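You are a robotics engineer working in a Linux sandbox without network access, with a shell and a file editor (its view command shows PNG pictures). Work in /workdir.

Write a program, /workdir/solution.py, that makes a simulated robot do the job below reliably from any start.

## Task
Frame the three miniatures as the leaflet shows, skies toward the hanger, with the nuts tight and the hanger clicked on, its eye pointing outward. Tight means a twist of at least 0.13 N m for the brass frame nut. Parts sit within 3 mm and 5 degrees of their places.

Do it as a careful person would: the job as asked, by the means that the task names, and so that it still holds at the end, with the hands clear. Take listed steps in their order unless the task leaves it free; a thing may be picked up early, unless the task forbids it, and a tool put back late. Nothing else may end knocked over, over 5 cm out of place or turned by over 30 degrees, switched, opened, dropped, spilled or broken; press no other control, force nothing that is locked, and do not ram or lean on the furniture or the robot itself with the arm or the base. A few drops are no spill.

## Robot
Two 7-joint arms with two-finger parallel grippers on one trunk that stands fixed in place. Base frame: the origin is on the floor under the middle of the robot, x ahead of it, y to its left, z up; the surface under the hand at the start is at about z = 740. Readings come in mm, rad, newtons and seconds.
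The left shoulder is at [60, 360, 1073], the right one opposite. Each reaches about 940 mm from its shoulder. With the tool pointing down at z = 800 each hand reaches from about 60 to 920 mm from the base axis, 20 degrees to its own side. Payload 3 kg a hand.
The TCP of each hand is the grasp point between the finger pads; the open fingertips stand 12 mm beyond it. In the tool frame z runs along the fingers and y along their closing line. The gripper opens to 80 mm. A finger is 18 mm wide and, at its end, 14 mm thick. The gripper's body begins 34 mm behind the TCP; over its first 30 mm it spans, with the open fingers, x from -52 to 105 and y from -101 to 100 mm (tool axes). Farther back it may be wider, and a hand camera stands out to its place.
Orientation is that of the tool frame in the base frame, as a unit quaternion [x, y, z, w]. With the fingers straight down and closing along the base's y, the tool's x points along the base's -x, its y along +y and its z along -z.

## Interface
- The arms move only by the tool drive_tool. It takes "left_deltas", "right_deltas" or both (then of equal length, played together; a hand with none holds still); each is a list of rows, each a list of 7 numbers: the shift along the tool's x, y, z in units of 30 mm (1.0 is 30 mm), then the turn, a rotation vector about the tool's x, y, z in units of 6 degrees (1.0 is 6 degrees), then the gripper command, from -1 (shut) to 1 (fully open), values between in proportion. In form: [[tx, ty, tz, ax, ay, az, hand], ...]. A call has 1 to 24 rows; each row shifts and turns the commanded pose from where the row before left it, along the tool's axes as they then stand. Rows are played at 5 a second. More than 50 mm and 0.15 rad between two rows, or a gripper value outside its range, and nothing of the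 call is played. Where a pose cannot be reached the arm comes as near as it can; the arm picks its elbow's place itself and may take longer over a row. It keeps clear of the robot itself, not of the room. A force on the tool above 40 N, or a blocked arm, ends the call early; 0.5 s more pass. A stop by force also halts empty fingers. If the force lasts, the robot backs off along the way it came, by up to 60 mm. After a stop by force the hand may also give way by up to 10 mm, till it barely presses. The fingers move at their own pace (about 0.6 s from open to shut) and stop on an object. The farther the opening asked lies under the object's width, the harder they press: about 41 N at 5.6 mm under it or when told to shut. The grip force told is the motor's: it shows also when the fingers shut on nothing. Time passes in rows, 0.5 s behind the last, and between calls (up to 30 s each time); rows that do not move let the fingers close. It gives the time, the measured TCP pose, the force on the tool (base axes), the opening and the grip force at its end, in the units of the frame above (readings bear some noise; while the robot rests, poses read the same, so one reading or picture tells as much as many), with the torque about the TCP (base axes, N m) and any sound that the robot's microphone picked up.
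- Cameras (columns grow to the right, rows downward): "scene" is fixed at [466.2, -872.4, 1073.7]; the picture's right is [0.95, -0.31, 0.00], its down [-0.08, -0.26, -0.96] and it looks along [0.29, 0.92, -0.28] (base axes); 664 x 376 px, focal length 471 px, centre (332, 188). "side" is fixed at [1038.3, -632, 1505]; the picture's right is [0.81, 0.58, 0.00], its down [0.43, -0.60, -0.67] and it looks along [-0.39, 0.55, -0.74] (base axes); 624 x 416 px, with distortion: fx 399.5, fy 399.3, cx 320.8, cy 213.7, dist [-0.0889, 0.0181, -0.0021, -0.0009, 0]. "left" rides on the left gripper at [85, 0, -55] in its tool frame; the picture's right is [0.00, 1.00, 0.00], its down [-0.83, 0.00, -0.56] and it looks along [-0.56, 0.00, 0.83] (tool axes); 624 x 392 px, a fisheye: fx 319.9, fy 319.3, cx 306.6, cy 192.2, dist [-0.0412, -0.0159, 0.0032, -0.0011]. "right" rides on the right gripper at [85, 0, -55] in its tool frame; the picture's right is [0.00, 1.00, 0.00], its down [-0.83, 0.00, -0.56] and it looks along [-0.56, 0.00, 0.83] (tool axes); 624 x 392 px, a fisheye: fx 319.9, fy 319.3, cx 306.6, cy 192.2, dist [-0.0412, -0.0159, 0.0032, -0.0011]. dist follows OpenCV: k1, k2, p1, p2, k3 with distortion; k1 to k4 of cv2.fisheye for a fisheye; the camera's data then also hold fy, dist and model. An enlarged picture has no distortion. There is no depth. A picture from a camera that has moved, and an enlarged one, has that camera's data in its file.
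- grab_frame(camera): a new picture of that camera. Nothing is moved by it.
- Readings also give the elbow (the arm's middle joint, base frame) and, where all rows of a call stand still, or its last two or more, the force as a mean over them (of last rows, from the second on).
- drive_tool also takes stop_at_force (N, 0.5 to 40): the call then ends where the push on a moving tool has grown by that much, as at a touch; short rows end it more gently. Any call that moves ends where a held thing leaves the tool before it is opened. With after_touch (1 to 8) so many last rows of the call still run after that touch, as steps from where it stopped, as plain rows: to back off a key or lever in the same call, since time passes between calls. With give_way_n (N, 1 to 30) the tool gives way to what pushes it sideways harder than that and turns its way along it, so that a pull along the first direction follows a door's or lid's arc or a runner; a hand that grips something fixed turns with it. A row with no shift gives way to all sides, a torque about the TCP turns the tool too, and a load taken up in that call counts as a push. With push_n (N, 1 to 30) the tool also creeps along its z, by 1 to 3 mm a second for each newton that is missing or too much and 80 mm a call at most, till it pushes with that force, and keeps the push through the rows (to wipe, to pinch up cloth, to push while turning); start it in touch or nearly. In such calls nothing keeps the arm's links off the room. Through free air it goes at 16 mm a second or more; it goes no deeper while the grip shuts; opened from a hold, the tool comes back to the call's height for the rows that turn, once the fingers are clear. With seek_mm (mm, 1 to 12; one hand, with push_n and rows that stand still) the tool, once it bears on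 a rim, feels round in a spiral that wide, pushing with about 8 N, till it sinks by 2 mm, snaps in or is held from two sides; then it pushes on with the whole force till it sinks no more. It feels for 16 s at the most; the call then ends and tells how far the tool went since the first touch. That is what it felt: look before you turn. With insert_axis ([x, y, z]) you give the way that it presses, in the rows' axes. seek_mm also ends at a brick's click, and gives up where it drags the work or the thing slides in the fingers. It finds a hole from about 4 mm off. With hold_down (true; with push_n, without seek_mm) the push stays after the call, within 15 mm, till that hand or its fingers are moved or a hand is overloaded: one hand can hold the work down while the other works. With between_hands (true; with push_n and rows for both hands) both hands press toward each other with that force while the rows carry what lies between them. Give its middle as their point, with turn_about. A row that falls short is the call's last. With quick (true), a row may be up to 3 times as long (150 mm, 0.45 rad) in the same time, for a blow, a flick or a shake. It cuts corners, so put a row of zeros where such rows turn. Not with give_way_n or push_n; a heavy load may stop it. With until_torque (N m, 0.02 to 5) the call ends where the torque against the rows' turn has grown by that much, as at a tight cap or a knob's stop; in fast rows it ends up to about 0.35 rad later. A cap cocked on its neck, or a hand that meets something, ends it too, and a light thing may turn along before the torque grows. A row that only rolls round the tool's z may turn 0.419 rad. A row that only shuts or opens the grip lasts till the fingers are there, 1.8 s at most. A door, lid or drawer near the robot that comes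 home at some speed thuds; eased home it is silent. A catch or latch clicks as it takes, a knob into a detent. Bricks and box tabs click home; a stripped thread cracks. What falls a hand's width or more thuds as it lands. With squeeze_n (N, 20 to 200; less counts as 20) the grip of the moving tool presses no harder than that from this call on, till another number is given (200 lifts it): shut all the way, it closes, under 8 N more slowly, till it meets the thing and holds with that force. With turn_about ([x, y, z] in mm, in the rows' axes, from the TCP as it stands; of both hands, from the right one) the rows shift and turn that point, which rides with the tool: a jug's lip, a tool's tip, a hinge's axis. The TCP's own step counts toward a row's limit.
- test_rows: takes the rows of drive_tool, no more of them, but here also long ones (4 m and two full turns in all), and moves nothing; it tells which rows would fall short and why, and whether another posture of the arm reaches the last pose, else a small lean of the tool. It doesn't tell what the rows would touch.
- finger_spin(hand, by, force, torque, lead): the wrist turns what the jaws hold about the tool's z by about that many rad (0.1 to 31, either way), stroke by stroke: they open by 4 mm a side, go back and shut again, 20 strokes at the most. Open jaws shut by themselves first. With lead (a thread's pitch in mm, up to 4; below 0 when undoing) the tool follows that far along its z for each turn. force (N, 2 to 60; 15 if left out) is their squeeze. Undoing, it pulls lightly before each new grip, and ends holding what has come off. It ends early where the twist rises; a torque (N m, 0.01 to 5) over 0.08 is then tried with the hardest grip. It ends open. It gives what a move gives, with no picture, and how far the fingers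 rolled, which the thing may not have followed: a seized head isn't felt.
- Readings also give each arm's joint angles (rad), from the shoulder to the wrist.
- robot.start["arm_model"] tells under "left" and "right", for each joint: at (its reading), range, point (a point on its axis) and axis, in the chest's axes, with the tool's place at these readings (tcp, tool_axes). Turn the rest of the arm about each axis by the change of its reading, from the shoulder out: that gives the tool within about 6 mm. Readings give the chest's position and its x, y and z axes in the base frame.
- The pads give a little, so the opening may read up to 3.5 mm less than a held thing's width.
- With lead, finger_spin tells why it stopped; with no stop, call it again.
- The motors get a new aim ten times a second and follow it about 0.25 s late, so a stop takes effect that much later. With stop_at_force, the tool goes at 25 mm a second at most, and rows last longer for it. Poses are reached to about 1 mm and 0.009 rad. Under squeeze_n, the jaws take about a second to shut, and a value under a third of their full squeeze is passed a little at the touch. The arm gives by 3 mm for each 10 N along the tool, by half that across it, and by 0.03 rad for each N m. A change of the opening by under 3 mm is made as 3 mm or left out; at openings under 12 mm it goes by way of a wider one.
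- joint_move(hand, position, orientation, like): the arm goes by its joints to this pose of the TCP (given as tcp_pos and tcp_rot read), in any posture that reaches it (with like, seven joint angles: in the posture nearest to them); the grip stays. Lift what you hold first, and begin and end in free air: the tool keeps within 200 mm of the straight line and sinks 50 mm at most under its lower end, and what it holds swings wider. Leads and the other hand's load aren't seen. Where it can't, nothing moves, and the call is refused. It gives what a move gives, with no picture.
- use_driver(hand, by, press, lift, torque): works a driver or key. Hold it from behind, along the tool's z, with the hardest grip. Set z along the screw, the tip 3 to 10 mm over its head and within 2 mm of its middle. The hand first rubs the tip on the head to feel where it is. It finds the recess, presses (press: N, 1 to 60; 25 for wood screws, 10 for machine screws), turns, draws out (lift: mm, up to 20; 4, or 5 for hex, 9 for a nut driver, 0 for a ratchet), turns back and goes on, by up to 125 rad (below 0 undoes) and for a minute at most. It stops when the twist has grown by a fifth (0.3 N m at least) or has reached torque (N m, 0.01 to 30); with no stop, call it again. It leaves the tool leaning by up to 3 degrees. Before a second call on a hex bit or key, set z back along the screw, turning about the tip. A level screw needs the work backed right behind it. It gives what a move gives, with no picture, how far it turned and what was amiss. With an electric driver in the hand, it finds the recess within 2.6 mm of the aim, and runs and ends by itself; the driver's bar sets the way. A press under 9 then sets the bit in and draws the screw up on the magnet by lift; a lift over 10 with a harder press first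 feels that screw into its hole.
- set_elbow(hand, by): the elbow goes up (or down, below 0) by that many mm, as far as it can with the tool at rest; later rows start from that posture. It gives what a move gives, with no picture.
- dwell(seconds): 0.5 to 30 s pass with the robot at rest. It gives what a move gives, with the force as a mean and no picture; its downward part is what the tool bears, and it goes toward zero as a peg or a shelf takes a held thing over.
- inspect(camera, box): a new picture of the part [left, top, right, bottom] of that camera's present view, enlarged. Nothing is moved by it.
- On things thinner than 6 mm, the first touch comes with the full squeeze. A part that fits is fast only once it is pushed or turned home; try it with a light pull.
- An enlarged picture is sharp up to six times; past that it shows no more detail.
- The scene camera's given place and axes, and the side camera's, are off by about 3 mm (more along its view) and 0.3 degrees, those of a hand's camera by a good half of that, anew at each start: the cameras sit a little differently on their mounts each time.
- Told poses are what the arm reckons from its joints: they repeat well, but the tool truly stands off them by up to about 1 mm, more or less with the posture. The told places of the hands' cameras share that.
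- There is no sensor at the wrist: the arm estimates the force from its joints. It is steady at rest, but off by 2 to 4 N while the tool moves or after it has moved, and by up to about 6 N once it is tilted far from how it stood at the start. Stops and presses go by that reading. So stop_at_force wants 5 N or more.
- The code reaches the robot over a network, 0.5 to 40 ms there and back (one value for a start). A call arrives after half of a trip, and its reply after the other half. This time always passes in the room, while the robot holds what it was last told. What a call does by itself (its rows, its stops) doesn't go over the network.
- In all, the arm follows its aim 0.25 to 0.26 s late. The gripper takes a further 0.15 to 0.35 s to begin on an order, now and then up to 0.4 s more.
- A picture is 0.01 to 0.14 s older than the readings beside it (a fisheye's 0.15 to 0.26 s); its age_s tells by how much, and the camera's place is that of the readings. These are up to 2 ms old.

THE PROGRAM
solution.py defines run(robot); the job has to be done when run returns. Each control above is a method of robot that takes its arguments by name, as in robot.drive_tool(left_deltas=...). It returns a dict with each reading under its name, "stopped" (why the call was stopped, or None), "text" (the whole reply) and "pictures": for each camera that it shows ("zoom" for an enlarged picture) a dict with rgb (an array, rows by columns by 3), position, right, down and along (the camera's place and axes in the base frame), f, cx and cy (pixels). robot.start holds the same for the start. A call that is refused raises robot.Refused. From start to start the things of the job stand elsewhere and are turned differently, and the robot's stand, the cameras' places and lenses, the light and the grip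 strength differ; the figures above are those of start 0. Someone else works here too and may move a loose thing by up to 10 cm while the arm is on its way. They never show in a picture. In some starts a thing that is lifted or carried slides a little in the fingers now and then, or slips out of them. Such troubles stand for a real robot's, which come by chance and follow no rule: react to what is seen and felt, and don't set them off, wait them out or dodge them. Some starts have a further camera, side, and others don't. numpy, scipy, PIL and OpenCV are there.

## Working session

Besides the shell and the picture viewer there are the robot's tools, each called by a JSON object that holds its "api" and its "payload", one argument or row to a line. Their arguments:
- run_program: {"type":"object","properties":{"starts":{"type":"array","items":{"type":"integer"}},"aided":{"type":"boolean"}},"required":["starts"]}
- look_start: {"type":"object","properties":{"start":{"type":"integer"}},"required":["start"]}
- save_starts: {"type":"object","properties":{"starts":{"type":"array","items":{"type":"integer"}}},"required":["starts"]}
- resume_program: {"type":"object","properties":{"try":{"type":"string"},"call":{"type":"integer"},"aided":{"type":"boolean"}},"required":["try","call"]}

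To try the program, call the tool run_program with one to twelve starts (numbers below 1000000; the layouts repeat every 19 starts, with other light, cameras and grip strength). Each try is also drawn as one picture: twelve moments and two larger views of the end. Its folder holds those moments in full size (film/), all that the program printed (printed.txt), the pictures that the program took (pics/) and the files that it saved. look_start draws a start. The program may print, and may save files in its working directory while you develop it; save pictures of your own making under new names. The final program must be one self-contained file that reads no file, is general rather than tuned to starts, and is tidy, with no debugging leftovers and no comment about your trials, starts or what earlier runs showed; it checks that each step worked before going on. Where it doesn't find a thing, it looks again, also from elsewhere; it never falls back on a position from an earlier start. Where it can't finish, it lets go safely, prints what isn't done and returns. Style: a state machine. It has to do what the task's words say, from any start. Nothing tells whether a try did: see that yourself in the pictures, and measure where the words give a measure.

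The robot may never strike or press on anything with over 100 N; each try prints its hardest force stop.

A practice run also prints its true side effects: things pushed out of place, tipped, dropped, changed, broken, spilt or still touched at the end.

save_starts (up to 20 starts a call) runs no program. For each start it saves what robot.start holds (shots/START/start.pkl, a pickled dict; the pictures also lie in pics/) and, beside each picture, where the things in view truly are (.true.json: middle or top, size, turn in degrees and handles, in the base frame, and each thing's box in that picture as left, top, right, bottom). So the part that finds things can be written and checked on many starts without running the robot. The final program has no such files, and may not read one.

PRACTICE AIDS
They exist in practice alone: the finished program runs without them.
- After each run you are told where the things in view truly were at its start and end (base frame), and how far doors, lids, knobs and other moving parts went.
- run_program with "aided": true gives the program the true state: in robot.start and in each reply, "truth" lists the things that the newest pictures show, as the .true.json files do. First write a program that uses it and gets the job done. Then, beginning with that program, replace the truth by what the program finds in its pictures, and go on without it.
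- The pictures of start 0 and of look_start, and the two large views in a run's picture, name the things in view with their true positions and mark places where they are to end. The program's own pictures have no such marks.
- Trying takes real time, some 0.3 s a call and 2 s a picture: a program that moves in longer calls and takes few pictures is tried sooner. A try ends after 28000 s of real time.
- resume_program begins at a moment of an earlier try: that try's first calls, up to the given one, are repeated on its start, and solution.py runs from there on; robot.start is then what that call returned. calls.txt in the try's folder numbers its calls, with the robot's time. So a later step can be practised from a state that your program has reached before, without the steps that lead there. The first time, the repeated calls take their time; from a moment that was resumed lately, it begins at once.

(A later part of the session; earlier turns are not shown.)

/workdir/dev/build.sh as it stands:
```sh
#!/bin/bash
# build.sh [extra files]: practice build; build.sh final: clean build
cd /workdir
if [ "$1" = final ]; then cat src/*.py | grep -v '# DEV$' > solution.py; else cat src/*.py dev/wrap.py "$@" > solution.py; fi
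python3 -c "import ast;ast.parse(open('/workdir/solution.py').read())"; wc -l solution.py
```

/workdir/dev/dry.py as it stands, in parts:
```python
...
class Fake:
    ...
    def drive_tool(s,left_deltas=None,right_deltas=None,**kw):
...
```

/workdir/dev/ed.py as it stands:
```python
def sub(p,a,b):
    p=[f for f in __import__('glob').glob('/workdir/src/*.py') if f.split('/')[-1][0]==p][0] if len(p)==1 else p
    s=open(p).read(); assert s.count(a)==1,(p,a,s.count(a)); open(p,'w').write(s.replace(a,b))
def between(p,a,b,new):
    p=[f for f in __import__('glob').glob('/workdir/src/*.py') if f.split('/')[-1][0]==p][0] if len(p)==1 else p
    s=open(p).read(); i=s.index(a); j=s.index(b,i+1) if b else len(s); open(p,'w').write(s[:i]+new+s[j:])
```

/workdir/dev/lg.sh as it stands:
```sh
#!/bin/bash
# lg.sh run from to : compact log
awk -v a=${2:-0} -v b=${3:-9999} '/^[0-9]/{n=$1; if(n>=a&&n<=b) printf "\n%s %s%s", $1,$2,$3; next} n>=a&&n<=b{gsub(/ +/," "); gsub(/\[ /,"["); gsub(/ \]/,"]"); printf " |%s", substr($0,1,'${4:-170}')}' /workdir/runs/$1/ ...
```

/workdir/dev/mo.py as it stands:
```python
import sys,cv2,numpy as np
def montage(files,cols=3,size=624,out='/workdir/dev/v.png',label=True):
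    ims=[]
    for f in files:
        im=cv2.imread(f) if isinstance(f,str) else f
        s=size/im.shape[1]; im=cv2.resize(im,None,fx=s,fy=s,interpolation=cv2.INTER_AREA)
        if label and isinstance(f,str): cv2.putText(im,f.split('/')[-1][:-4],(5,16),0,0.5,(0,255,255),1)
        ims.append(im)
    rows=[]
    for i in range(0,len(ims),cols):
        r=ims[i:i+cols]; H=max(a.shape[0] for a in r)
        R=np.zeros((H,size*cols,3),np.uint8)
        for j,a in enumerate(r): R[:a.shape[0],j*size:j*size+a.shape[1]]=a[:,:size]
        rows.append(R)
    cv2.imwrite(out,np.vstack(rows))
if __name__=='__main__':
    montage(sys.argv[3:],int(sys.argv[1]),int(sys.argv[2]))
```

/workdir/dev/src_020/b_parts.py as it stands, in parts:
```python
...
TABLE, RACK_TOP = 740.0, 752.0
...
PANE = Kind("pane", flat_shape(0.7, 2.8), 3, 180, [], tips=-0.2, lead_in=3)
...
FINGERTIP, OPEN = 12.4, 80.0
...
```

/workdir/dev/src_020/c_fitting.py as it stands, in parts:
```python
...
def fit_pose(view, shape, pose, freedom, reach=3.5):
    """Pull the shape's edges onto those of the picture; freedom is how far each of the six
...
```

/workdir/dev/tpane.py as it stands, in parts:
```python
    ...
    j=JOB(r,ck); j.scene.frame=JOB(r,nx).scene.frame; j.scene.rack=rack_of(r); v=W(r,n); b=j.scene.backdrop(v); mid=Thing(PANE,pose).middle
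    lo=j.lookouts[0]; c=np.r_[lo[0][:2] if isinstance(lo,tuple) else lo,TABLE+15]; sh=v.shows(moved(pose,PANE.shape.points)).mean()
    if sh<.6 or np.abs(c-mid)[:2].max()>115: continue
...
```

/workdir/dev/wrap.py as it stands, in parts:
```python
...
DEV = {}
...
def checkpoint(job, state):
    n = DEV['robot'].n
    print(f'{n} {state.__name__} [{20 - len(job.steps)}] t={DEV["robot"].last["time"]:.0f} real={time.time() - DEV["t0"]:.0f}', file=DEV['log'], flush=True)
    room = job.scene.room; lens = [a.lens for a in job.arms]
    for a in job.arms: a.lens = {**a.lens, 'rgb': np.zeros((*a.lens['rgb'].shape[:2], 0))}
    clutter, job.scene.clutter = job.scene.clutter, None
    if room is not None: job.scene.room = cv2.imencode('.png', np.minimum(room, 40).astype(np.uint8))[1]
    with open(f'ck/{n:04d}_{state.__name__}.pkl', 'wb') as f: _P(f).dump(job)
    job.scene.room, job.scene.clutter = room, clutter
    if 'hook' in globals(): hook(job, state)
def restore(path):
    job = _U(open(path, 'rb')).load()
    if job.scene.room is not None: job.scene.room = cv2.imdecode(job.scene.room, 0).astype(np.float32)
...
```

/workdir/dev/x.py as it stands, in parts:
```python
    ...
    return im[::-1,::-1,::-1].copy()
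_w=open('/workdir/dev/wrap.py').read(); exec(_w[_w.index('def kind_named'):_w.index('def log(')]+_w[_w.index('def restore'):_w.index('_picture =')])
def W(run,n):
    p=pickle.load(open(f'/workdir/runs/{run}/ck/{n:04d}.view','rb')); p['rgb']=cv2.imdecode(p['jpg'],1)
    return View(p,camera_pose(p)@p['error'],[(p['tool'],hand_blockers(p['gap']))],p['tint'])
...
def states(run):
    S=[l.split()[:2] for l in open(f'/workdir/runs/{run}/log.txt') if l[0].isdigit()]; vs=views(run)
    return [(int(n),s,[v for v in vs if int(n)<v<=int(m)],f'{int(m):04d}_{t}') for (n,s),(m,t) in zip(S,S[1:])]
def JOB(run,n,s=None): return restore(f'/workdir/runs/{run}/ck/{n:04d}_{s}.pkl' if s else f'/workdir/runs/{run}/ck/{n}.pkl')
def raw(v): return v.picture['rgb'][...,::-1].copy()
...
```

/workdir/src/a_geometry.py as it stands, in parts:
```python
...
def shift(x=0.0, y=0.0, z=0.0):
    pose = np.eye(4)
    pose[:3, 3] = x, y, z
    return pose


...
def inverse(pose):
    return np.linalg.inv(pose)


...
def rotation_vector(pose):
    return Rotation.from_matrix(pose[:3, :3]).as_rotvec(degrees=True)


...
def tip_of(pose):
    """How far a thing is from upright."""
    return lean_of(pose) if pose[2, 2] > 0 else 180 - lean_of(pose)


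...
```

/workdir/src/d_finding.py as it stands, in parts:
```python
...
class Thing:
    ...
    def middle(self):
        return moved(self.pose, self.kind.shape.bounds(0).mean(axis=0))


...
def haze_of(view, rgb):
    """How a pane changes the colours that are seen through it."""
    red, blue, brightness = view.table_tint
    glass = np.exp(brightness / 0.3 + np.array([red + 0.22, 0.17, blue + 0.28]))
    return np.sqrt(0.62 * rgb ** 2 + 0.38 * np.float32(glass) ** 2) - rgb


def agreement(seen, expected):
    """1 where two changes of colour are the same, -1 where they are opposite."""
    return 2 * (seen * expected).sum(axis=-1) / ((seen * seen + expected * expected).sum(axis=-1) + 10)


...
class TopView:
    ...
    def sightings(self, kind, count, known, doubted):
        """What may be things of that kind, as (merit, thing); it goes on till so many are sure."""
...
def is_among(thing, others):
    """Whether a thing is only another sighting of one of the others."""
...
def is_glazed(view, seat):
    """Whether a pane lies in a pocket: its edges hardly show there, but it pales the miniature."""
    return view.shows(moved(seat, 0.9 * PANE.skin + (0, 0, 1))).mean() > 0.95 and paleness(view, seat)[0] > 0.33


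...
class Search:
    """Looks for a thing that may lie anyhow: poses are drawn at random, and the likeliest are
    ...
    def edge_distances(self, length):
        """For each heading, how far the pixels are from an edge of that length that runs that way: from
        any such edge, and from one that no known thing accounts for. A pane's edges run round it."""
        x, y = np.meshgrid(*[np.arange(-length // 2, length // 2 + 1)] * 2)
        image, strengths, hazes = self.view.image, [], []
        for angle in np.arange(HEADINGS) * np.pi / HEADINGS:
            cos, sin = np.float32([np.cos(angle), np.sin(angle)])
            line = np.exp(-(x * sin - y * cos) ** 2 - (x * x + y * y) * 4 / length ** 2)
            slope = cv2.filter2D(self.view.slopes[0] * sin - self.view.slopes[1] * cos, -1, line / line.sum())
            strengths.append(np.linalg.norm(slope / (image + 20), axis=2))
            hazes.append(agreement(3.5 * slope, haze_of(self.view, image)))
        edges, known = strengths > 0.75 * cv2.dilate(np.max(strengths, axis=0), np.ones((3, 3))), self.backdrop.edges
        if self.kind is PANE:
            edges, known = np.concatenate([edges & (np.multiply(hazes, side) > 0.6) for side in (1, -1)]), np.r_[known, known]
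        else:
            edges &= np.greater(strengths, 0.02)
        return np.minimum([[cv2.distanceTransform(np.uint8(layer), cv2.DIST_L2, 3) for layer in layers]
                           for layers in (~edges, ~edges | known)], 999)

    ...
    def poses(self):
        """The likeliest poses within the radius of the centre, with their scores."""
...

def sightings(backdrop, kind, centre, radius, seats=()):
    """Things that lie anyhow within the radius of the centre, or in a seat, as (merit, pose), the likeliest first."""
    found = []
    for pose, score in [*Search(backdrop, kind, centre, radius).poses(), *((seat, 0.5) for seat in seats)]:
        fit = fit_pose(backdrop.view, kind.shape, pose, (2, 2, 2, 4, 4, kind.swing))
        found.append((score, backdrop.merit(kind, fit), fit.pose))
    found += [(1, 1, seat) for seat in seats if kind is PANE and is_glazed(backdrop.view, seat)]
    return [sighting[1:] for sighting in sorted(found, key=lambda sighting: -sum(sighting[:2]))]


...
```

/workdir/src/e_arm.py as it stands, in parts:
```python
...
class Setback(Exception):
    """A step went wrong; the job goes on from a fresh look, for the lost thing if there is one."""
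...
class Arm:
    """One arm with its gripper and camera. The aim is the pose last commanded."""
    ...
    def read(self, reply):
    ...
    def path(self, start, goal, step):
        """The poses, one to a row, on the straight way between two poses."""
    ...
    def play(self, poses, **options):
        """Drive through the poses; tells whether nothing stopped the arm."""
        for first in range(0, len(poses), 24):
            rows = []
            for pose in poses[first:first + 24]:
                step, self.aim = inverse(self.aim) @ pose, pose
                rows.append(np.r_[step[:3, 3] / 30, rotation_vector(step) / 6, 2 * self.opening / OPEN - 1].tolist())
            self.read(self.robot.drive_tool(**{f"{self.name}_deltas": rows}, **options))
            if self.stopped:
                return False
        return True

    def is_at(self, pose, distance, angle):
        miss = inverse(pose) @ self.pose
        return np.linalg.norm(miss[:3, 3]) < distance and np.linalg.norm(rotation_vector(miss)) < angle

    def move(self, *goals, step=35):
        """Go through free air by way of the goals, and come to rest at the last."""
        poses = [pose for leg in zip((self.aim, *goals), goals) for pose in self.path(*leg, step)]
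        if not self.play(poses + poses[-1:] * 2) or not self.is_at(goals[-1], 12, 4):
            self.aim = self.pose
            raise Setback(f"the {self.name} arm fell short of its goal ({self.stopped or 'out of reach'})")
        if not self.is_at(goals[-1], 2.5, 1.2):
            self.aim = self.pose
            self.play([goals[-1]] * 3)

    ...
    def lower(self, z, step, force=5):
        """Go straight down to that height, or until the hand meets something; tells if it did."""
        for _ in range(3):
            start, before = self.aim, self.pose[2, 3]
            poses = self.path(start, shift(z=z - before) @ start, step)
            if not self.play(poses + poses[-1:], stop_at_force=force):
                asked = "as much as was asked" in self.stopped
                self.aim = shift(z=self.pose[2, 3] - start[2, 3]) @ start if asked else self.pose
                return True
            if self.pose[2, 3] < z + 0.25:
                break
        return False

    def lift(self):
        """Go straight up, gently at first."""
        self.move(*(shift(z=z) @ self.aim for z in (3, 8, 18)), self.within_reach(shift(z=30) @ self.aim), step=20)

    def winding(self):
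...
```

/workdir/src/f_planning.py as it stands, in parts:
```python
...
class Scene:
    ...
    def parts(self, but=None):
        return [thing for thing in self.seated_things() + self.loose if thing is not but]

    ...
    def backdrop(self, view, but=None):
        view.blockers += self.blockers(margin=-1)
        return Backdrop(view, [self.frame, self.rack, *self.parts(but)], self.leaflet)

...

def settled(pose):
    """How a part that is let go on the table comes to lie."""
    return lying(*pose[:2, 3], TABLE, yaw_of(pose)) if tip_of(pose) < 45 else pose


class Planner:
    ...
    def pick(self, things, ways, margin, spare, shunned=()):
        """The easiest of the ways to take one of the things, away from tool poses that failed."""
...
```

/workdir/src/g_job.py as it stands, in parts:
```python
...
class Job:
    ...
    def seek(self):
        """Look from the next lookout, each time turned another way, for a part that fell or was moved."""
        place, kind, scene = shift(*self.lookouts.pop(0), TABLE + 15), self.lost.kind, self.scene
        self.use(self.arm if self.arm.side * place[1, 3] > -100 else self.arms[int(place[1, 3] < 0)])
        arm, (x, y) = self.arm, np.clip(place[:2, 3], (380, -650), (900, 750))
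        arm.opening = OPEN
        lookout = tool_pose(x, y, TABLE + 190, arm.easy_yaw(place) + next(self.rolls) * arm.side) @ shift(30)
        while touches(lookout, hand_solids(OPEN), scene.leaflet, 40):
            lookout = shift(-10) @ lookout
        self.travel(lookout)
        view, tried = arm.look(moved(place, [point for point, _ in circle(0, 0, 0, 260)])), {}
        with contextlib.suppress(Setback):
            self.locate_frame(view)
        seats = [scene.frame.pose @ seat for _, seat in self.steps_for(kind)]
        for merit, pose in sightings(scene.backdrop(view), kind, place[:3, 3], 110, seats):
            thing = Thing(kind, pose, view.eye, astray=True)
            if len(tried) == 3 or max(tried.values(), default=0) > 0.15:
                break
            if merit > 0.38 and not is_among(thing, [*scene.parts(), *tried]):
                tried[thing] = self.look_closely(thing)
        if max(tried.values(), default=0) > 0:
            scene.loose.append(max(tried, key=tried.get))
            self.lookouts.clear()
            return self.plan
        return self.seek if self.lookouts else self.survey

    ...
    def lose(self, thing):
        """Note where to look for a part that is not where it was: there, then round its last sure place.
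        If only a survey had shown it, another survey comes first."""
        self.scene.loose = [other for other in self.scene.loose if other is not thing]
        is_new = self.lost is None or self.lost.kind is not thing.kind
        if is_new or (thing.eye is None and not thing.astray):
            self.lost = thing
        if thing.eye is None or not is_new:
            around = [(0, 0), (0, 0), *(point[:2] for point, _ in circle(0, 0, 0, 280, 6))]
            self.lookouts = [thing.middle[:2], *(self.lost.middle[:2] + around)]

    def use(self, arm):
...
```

```bash
cd /workdir; sed -i 's/lo\[0\]\[:2\] if/lo[0][:2,3] if/' dev/tpane.py
for k in 0 1; do OMP_NUM_THREADS=1 timeout 570 python3 -W ignore dev/tpane.py $k '(1,3)' > /tmp/o$k 2>&1 & done; wait; cat /tmp/o0 /tmp/o1 | sort | sed 's/  */ /g' | head -40
```

```text
19 21 331 sh1.0 tip0 hz0.7 0.73@1 0.44@14 | 0.72@1 0.62@27 0.54@19
19 21 337 sh1.0 tip0 hz0.7 0.71@1 0.54@9 | 0.73@1 0.56@18 0.47@11
19 23 210 sh1.0 tip0 hz0.4 0.48@153 0.47@142 0.51@128 | 0.52@126 0.53@126 0.54@131
19 45 254 sh1.0 tip4 hz0.6 0.62@5 0.41@103 | 0.80@1 0.64@101
19 45 259 sh1.0 tip4 hz0.5 0.58@103 | 0.72@2 0.60@5 0.58@103
19 45 265 sh1.0 tip4 hz0.6 0.49@102 | 0.78@2 0.62@102 0.61@5
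19 45 269 sh1.0 tip4 hz0.5 0.59@5 0.49@102 | 0.73@2 0.64@102
19 45 275 sh1.0 tip4 hz0.5 0.51@102 | 0.74@2
19 51 247 sh0.9 tip0 hz0.3 0.45@112 | 0.49@109
19 54 249 sh1.0 tip0 hz1.0 1.04@1 0.74@24 0.68@10 | 1.04@1 0.71@10 0.68@9
19 54 287 sh1.0 tip0 hz0.9 0.99@1 0.64@2 0.65@7 | 0.99@1 0.66@2 0.65@17
19 6 298 sh1.0 tip0 hz0.9 1.03@1 0.74@4 0.68@15 | 1.06@1 0.73@4 0.68@5
20 28 163 sh1.0 tip0 hz0.5 0.69@9 0.60@11 0.57@2 | 0.79@5 0.58@2 0.65@11
20 28 169 sh1.0 tip0 hz0.6 0.74@1 0.43@3 0.40@7 | 0.79@1 0.63@4 0.59@16
20 28 175 sh1.0 tip0 hz0.6 0.80@1 | 0.79@1
20 29 188 sh1.0 tip16 hz0.9 1.04@1 0.61@10 0.48@8 | 1.04@1 0.62@20 0.53@20
20 31 233 sh1.0 tip4 hz0.3 0.65@1 0.51@110 | 0.62@7
20 31 237 sh1.0 tip4 hz0.2 | 0.82@1 0.50@6 0.44@12
20 31 239 sh1.0 tip4 hz0.4 0.70@1 0.61@6 0.38@108 | 0.73@0 0.61@9 0.51@7
20 31 536 sh1.0 tip0 hz0.5 0.66@4 0.51@9 0.48@11 | 0.74@8 0.60@9 0.60@13
20 33 280 sh1.0 tip0 hz0.2 0.44@114 | 0.43@113
20 33 284 sh1.0 tip0 hz0.5 0.94@2 0.41@135 | 0.88@1 0.41@132
20 33 299 sh1.0 tip0 hz0.5 0.66@4 | 0.58@9 0.66@2
20 33 396 sh1.0 tip0 hz0.6 0.90@1 0.73@7 0.72@13 | 0.89@1 0.72@7 0.67@16
20 33 435 sh1.0 tip0 hz0.5 0.82@1 0.69@12 0.51@80 | 0.75@1 0.51@71 0.44@78
20 33 892 sh1.0 tip0 hz0.9 1.16@0 0.70@14 0.51@61 | 1.11@1 0.74@7 0.68@15
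20 36 212 sh1.0 tip0 hz0.3 0.38@113 | 0.38@108
```

```bash
cd /workdir; cat > /tmp/p3.py <<'EOF'
exec(open('dev/ed.py').read())
sub('d','''def agreement(seen, expected):
    """1 where two changes of colour are the same, -1 where they are opposite."""
''','''def agreement(seen, expected, glare=1):
    """1 where a change of colour is as expected, or up to glare times as stark; -1 where it is the opposite."""
    expected = expected * np.clip(np.abs(seen).sum(axis=-1) / np.abs(expected).sum(axis=-1), 1, glare)[..., None]
''')
sub('d','np.abs(expected).sum(axis=-1), 1, glare)','(np.abs(expected).sum(axis=-1) + 1), 1, glare)')
sub('d','agreement(3.5 * slope, haze_of(self.view, image))','agreement(3.5 * slope, haze, glare=3)')
sub('d','image, strengths, hazes = self.view.image, [], []','image, haze, strengths, hazes = self.view.image, haze_of(self.view, self.view.image), [], []')
EOF
python3 /tmp/p3.py
cat > /tmp/g.py <<'EOF'
exec(open('/workdir/dev/x.py').read())
log=lambda *a:None
r='020_start31'; S=states(r)
for i,(n,s,vs,nx) in enumerate(S):
  if s=='seek' and n in (337,419,421,423,476,478,480)[int(sys.argv[1])::2]:
    j=JOB(r,S[i-1][3]); j.scene.frame=JOB(r,nx).scene.frame; v=W(r,vs[0]); b=j.scene.backdrop(v); c=np.r_[j.lookouts[0],TABLE+15]; F=[]
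    for m,p in sightings(b,PANE,c,110,[j.lost.pose]):
        th=Thing(PANE,p,v.eye)
        if m>.38 and not is_among(th,j.scene.parts()+[s[1] for s in F]): F.append((m,th))
    print(n,c,j.lost.middle,j.pick.thing.middle,[(round(float(m),2),th.middle.round().tolist(),round(tip_of(th.pose))) for m,th in F[:3]],flush=True)
EOF
for k in 0 1; do OMP_NUM_THREADS=1 python3 -W ignore /tmp/g.py $k > /tmp/o$k 2>&1 & done; wait; cat /tmp/o0 /tmp/o1 | sort | sed 's/  */ /g'; dev/lg.sh 020_start31 345 545 100 | grep -v '^[0-9]* seek\|^[0-9]* look' | sed 's/| settle[^|]*//' | cut -c1-200
```

```text
 ^^^^^^^^^^^^
 ^^^^^^^^^^^^
 print(n,c,j.lost.middle,j.pick.thing.middle,[(round(float(m),2),th.middle.round().tolist(),round(tip_of(th.pose))) for m,th in F[:3]],flush=True)
 print(n,c,j.lost.middle,j.pick.thing.middle,[(round(float(m),2),th.middle.round().tolist(),round(tip_of(th.pose))) for m,th in F[:3]],flush=True)
 File "/tmp/g.py", line 10, in <module>
 File "/tmp/g.py", line 10, in <module>
337 [627.68 23.65 755. ] [627.68 23.65 803.11] [ 531.15 -104.36 741.51] [(0.45, [591.0, -51.0, 759.0], 23)]
AttributeError: 'NoneType' object has no attribute 'thing'
AttributeError: 'NoneType' object has no attribute 'thing'
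Traceback (most recent call last):
Traceback (most recent call last):
345 plan[7] | pick right pane [612.82 -10.41 752.52] -0.3 0.4 578.23 0.8 None
348 grasp[7] | grasp 59.5 [-0.14 0.79 10.48] stopped in row 8 (ri | SETBACK the fingers landed on something beside the pane
356 plan[7] | pick right pane [627.7 -12.03 752.42] -0.56 0.43 587.67 0.8 None
358 grasp[7] | grasp 68.0 [0.02 0.39 1.37]  | SETBACK the fingers did not close on the pane
365 recover[7] | SETBACK the right arm fell short of its goal (out of reach)
367 survey[7] | survey 0.8 ('fram', 724, 150, 742, -1, 0.8) ('nut', 623, -84, 741, 0, 1.12) ('nut', 518, -34, 741, 
386 plan[7] | pick left pane [774.31 556.13 765.96] 3.33 0.0 660.35 0.8 None
389 grasp[7] | grasp 68.0 [0.49 -0.42 0.07] 
396 align[7] | held 0.84 [0.53 0.12 0.02] [0.03 -0.06 -0.11] | frame 0.85 [1.07 0.01] 742.17 [0.16 -0.08] -0.51
398 insert[7] | rim 2.68 | insert pane [0.68 -0.52 -0.32] -0.06 0.21 stopped in row 4
414 check[7] | frame 0.88 [-0.18 -0.18] 742.33 [0.13 -0.05] -0.53 | check pane 0.66 [-0.37 -0.01 -1.86] [-0.19 -0.11 -0.07] 0.85
416 plan[8] | pick left pane [604.53 -18.35 757.66] -2.28 0.0 585.24 -2.5 None
418 plan[8] | SETBACK no hand can get at the pane
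454 survey[8] | survey 0.72 ('fram', 724, 151, 743, 0, 0.72) ('nut', 601, -274, 741, 0, 1.13) ('rail', 589, 146, 73
472 plan[8] | pick left pane [604.76 -19.76 765.92] -2.46 0.0 584.75 0.8 None
475 plan[8] | SETBACK no hand can get at the pane
507 survey[8] | survey 0.62 ('fram', 724, 150, 742, 0, 0.62) ('nut', 486, 130, 741, 0, 1.11) ('nut', 623, -84, 741,
525 plan[8] | pick left pane [604.44 -17.42 758.42] -2.33 0.0 584.5 0.8 None
528 plan[8] | pick left pane [602.66 -18.52 753.91] -5.9 15.72 546.53 -2.5 None
530 grasp[8] | grasp 59.5 [1.11 -0.13 10.81] stopped in row 4 (le | SETBACK the fingers landed on something beside the pane
539 plan[8] | pick right pane [554.46 -34.81 751.32] 2.26 0.0 516.76 0.8 None
542 grasp[8] | grasp 63.0 [0.39 -0.3 -0.18] 
```

```bash
cd /workdir; awk '$1>=360 && $1<=369' runs/020_start31/log_calls.txt | sed 's/  */ /g; s/drive_tool //' | cut -c1-330; sed -i 's/j.pick.thing.middle,//' /tmp/g.py; for k in 0 1; do OMP_NUM_THREADS=1 python3 -W ignore /tmp/g.py $k > /tmp/o$k 2>&1 & done; wait; cat /tmp/o0 /tmp/o1 | sort | sed 's/  */ /g'
```

```text
360 right [626.9, -11.4, 778.8] [-1.6, 0.1, 1.1] [-0.13, -0.14, 0.29] 68.1 q [24, 45, 8] 
361 right [627.2, -11.9, 778.4] [-1.5, -0.5, 2.3] [-0.12, 0.02, 0.26] 68.1 q [24, 45, 8] 
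362 right [627.4, -11.5, 754.3] [-3.2, -1.8, 5.8] [0.05, 0.01, 0.35] 67.8 q [25, 48, 8] 
363 right [627.5, -11.4, 754.2] [-5.1, -3.2, 9.5] [0.14, -0.02, 0.39] 67.5 q [24, 48, 8] 
364 right [627.5, -11.4, 754.1] [-6.1, -4.2, 11.8] [0.23, -0.02, 0.41] 67.5 q [24, 48, 8] 
365 right [629.9, -6.2, 766.2] [1.6, 1.6, 4.2] [-0.23, 0.27, 0.21] 30.9 q [25, 47, 7] stops so far: 1, the hardest at 40 N | stopped in row 1 (right hand): the force on the tool passed its limit at 40 N (the readings are from after the stop); the commanded pose is now the measured one
366 right [631.3, -5.3, 773.6] [-0.2, -0.2, -0.3] [0.04, -0.1, 0.06] 36.9 q [26, 46, 6] stops so far: 1, the hardest at 40 N
367 right [627.9, -9.4, 784.0] [-0.5, 0.2, 0.2] [-0.08, 0.0, 0.18] 36.9 q [24, 44, 8] stops so far: 1, the hardest at 40 N
368 right [480.5, 29.4, 1030.6] [-1.5, 2.5, 0.8] [-0.34, -0.09, 0.27] 36.9 q [24, 14, 17] stops so far: 1, the hardest at 40 N
337 [627.68 23.65 755. ] [627.68 23.65 803.11] [(0.45, [591.0, -51.0, 759.0], 23)]
419 [605.22 -17.23 755. ] [605.22 -17.23 744.47] [(1.0, [605.0, -17.0, 744.0], 12), (0.49, [681.0, -32.0, 755.0], 15)]
421 [605.22 -17.23 755. ] [605.22 -17.23 744.47] [(1.0, [605.0, -17.0, 744.0], 12), (0.49, [638.0, -62.0, 771.0], 37), (0.46, [665.0, -42.0, 786.0], 51)]
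423 [605.22 -17.23 755. ] [605.22 -17.23 744.47] [(1.0, [605.0, -17.0, 744.0], 12), (0.47, [593.0, 37.0, 748.0], 9), (0.39, [616.0, -30.0, 753.0], 19)]
476 [603.75 -17.41 755. ] [603.75 -17.41 747.24] [(1.0, [604.0, -17.0, 747.0], 12)]
478 [603.75 -17.41 755. ] [603.75 -17.41 747.24] [(1.0, [604.0, -17.0, 747.0], 12), (0.53, [642.0, -61.0, 764.0], 36), (0.5, [573.0, -16.0, 791.0], 48)]
480 [603.75 -17.41 755. ] [603.75 -17.41 747.24] [(1.0, [604.0, -17.0, 747.0], 12), (0.52, [592.0, -13.0, 762.0], 22), (0.47, [648.0, -50.0, 755.0], 32)]
```

```bash
cd /workdir; cat > /tmp/p4.py <<'EOF'
exec(open('dev/ed.py').read())
sub('d','''    found += [(1, 1, seat) for seat in seats if kind is PANE and is_glazed(backdrop.view, seat)]
''','')
between('d','def sightings(backdrop','        fit = fit_pose(backdrop.view','''def sightings(backdrop, kind, centre, radius, guesses=()):
    """Things that lie as guessed, or anyhow within the radius of the centre, as (merit, pose), the likeliest first."""
    found = []
    for pose, score in [*Search(backdrop, kind, centre, radius).poses(), *((guess, 0.5) for guess in guesses)]:
''')
sub('g','''        place, kind, scene = shift(*self.lookouts.pop(0), TABLE + 15), self.lost.kind, self.scene
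''','''        guess, kind, scene = self.lookouts.pop(0), self.lost.kind, self.scene
        place = shift(*Thing(kind, guess).middle[:2], TABLE + 15)
''')
sub('g','''        for merit, pose in sightings(scene.backdrop(view), kind, place[:3, 3], 110, seats):
''','''        seen = sightings(scene.backdrop(view), kind, place[:3, 3], 110, [guess, *seats])
        for merit, pose in [(1, seat) for seat in seats if kind is PANE and is_glazed(view, seat)] + seen:
''')
sub('g','''            self.lookouts = [thing.middle[:2], *(self.lost.middle[:2] + around)]
''','''            self.lookouts = [thing.pose, *(shift(*way) @ self.lost.pose for way in around)]
''')
between('e','        if not self.play(poses + poses[-1:] * 2) or not','    def settle','''        if self.play(poses + poses[-1:] * 2) and not self.is_at(goals[-1], 2.5, 1.2):
            self.aim = self.pose
            self.play(self.path(self.aim, goals[-1], step) + poses[-1:] * 2)
        if self.stopped or not self.is_at(goals[-1], 12, 4):
            self.aim = self.pose
            raise Setback(f"the {self.name} arm fell short of its goal ({self.stopped or 'out of reach'})")

''')
between('e','            if self.pose[2, 3] < z + 0.25:','    def lift','''            if self.pose[2, 3] < z + 0.25:
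                break
        is_held_up = self.pose[2, 3] > z + 0.7
        if is_held_up:
            self.aim = shift(z=self.pose[2, 3] - self.aim[2, 3]) @ self.aim
        return is_held_up

''')
EOF
python3 /tmp/p4.py;  for k in 0 1; do OMP_NUM_THREADS=1 python3 -W ignore /tmp/g.py $k > /tmp/o$k 2>&1 & done; wait; cat /tmp/o0 /tmp/o1 | sort | sed 's/  */ /g'; grep -h "^   grasp" runs/020_start*/log.txt | grep -v stopped | sed 's/.*\[//; s/\].*//' | awk '{printf "%.1f\n", $3}' | sort -n | uniq -c | awk '{printf "%s:%s ", $2,$1}'
```

```text
337 [627.68 23.65 755. ] [627.68 23.65 803.11] [(0.45, [591.0, -51.0, 759.0], 23)]
419 [605.22 -17.23 755. ] [605.22 -17.23 744.47] [(0.51, [604.0, -17.0, 744.0], 12), (0.49, [681.0, -32.0, 755.0], 15)]
421 [605.22 -17.23 755. ] [605.22 -17.23 744.47] [(0.94, [604.0, -17.0, 747.0], 12), (0.49, [638.0, -62.0, 771.0], 37), (0.46, [665.0, -42.0, 786.0], 51)]
423 [605.22 -17.23 755. ] [605.22 -17.23 744.47] [(0.87, [605.0, -18.0, 744.0], 14), (0.47, [593.0, 37.0, 748.0], 9), (0.39, [616.0, -30.0, 753.0], 19)]
476 [603.75 -17.41 755. ] [603.75 -17.41 747.24] [(0.92, [604.0, -18.0, 746.0], 11)]
478 [603.75 -17.41 755. ] [603.75 -17.41 747.24] [(0.96, [604.0, -18.0, 747.0], 12), (0.53, [642.0, -61.0, 764.0], 36), (0.5, [573.0, -16.0, 791.0], 48)]
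480 [603.75 -17.41 755. ] [603.75 -17.41 747.24] [(0.92, [603.0, -18.0, 747.0], 12), (0.52, [592.0, -13.0, 762.0], 22), (0.47, [648.0, -50.0, 755.0], 32)]
-1.0:3 -0.9:6 -0.8:18 -0.7:17 -0.6:29 -0.5:38 -0.4:21 -0.3:21 -0.2:32 -0.1:36 -0.0:11 0.0:18 0.1:47 0.2:35 0.3:2 0.4:2 0.6:1 0.7:2 1.0:1 1.1:1 1.3:1 1.4:2 1.6:1 2.1:1 
```

```bash
cd /workdir; cat > /tmp/g.py <<'EOF'
exec(open('/workdir/dev/x.py').read())
ims=[]
for r in ['020_start22','020_start25','020_start27','020_start28']:
    st=[s for s in states(r) if s[1]=='survey'][0]
    for n in (st[2][1],st[2][5]): ims.append(raw(W(r,n)))
montage(ims,4,450)
EOF
OMP_NUM_THREADS=1 python3 -W ignore /tmp/g.py; (OMP_NUM_THREADS=1 timeout 500 python3 -W ignore dev/dry.py 'R6[:4]' 2>&1 | tail -12 | cut -c1-400)
```

```text
The miniatures are framed, the nuts are tight and the hanger is on.
006_start0 330 2363 32s L:pin L:blu/t8 L:fra/d15 L:ora >(614,-187) R:ora L:spa L:spa/t4 R:rai >(683,-482) L:fra/d90 L:spa L:pan L:pan L:pan R:bar R:bar R:bar R:bar/t24/long >(596,-216) R:bar R:rai R:rai R:nut R:nut R:nut R:nut/t16 >(541,-90) L:nut R:han
The miniatures are framed, the nuts are tight and the hanger is on.
006_start1 268 1975 10s L:pin L:blu L:ora L:spa L:spa L:spa L:pan L:pan L:pan L:bar L:bar R:bar R:bar L:rai L:rai L:nut R:nut L:nut L:nut R:han
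The miniatures are framed, the nuts are tight and the hanger is on.
006_start2 372 2677 25s L:fra/d50 L:nut >(586,176) L:fra/d30 L:pin/t4 L:blu L:ora L:spa L:spa L:spa/t4 L:pan L:pan L:pan/t4 R:bar/t8 R:bar >(600,-160) L:bar R:bar/t8 >(668,-76) L:bar R:bar >(669,-76) L:bar L:rai L:fra/d67 L:rai L:nut R:nut R:nut >(558,-75) L:nut R:nut/t40 >(592,-21) L:nut R:han
The miniatures are framed, the nuts are tight and the hanger is on.
006_start4 276 1983 10s L:pin L:blu L:ora L:spa L:spa L:spa L:pan L:pan L:pan L:bar L:bar R:bar R:bar R:rai L:rai R:nut L:nut R:nut R:nut >(502,-131) L:nut L:han
```

View /workdir/dev/v.png

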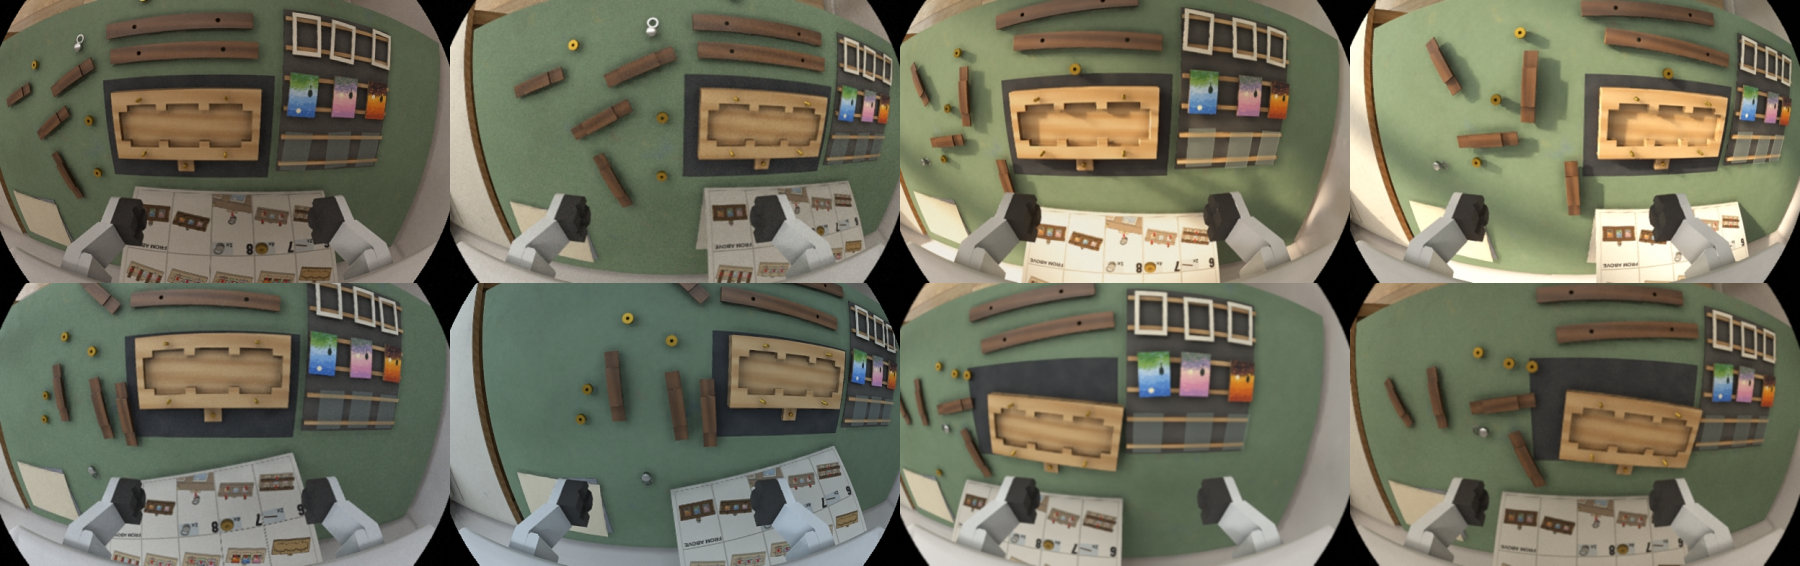

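```bash
cd /workdir; cat > dev/e13.py <<'EOF'
_play = Arm.play
def play(self, poses, **options):
    if 'rng' not in DEV:
        DEV['rng'] = np.random.default_rng(int(abs(self.robot.start['left_tcp_pos'][0] * 10 + self.robot.start['right_tcp_pos'][1] * 1000)) + SEED)
    rng = DEV['rng']
    if not self.load or options or rng.random() > len(poses) * RATE.get(self.load.kind.name, RATE['']) or DEV.get('dropped') == DEV['seated']:
        return _play(self, poses, **options)
    DEV['dropped'] = DEV['seated']
    j = int(rng.integers(0, len(poses)))
    while j > 16: _play(self, poses[:8]); poses = poses[8:]; j -= 8
    rows = []; poses = (poses + poses[-1:] * 3)[:j + 4]
    for n, pose in enumerate(poses):
        step, self.aim = inverse(self.aim) @ pose, pose
        rows.append(np.r_[step[:3, 3] / 30, rotation_vector(step) / 6, -1 if n < j else min(1, 2 * (self.load.gap + 5) / OPEN - 1)].tolist())
    log('INJECT', self.load.kind.name)
    self.read(self.robot.drive_tool(**{f'{self.name}_deltas': rows}))
    return _play(self, [self.aim] * 2)
Arm.play = play
def hook(job, state): DEV['seated'] = len(job.scene.seated)
SEED, RATE = 1, {'': 0.0055, 'hanger': 0.006, 'nut': 0.003, 'bar': 0.003, 'rail': 0.004, 'pane': 0.005}
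EOF
cat > dev/e14.py <<'EOF'
_look = Arm.look
def look(self, points=None):
    if points is None:
        DEV['whole'] = DEV.get('whole', 0) + 1
        if DEV['whole'] in (2, 6):
            for k, b in enumerate(([80, 245, 330, 392], [280, 245, 530, 392])):
                cv2.imwrite(f'leaf{DEV["whole"]}{k}.png', self.robot.r.inspect(camera=self.name, box=b)['pictures']['zoom']['rgb'][::-1, ::-1, ::-1])
    return _look(self, points)
Arm.look = look
EOF
python3 - <<'EOF'
exec(open('/workdir/dev/ed.py').read())
sub('/workdir/dev/wrap.py',"    if 'hook' in globals(): hook(job, state)\n","    if 'hook' in globals(): hook(job, state)\n    if time.time() - DEV['t0'] > 6300 and state.__name__ in ('plan', 'recover', 'seek'): raise RuntimeError('time cap')\n")
EOF
dev/build.sh dev/e13.py dev/e14.py; rm -rf dev/src_021; cp -r src dev/src_021; df -h /workdir | tail -1
```

```text
2135 solution.py
/dev/vda        252G  9.1G   73G  12% /
```

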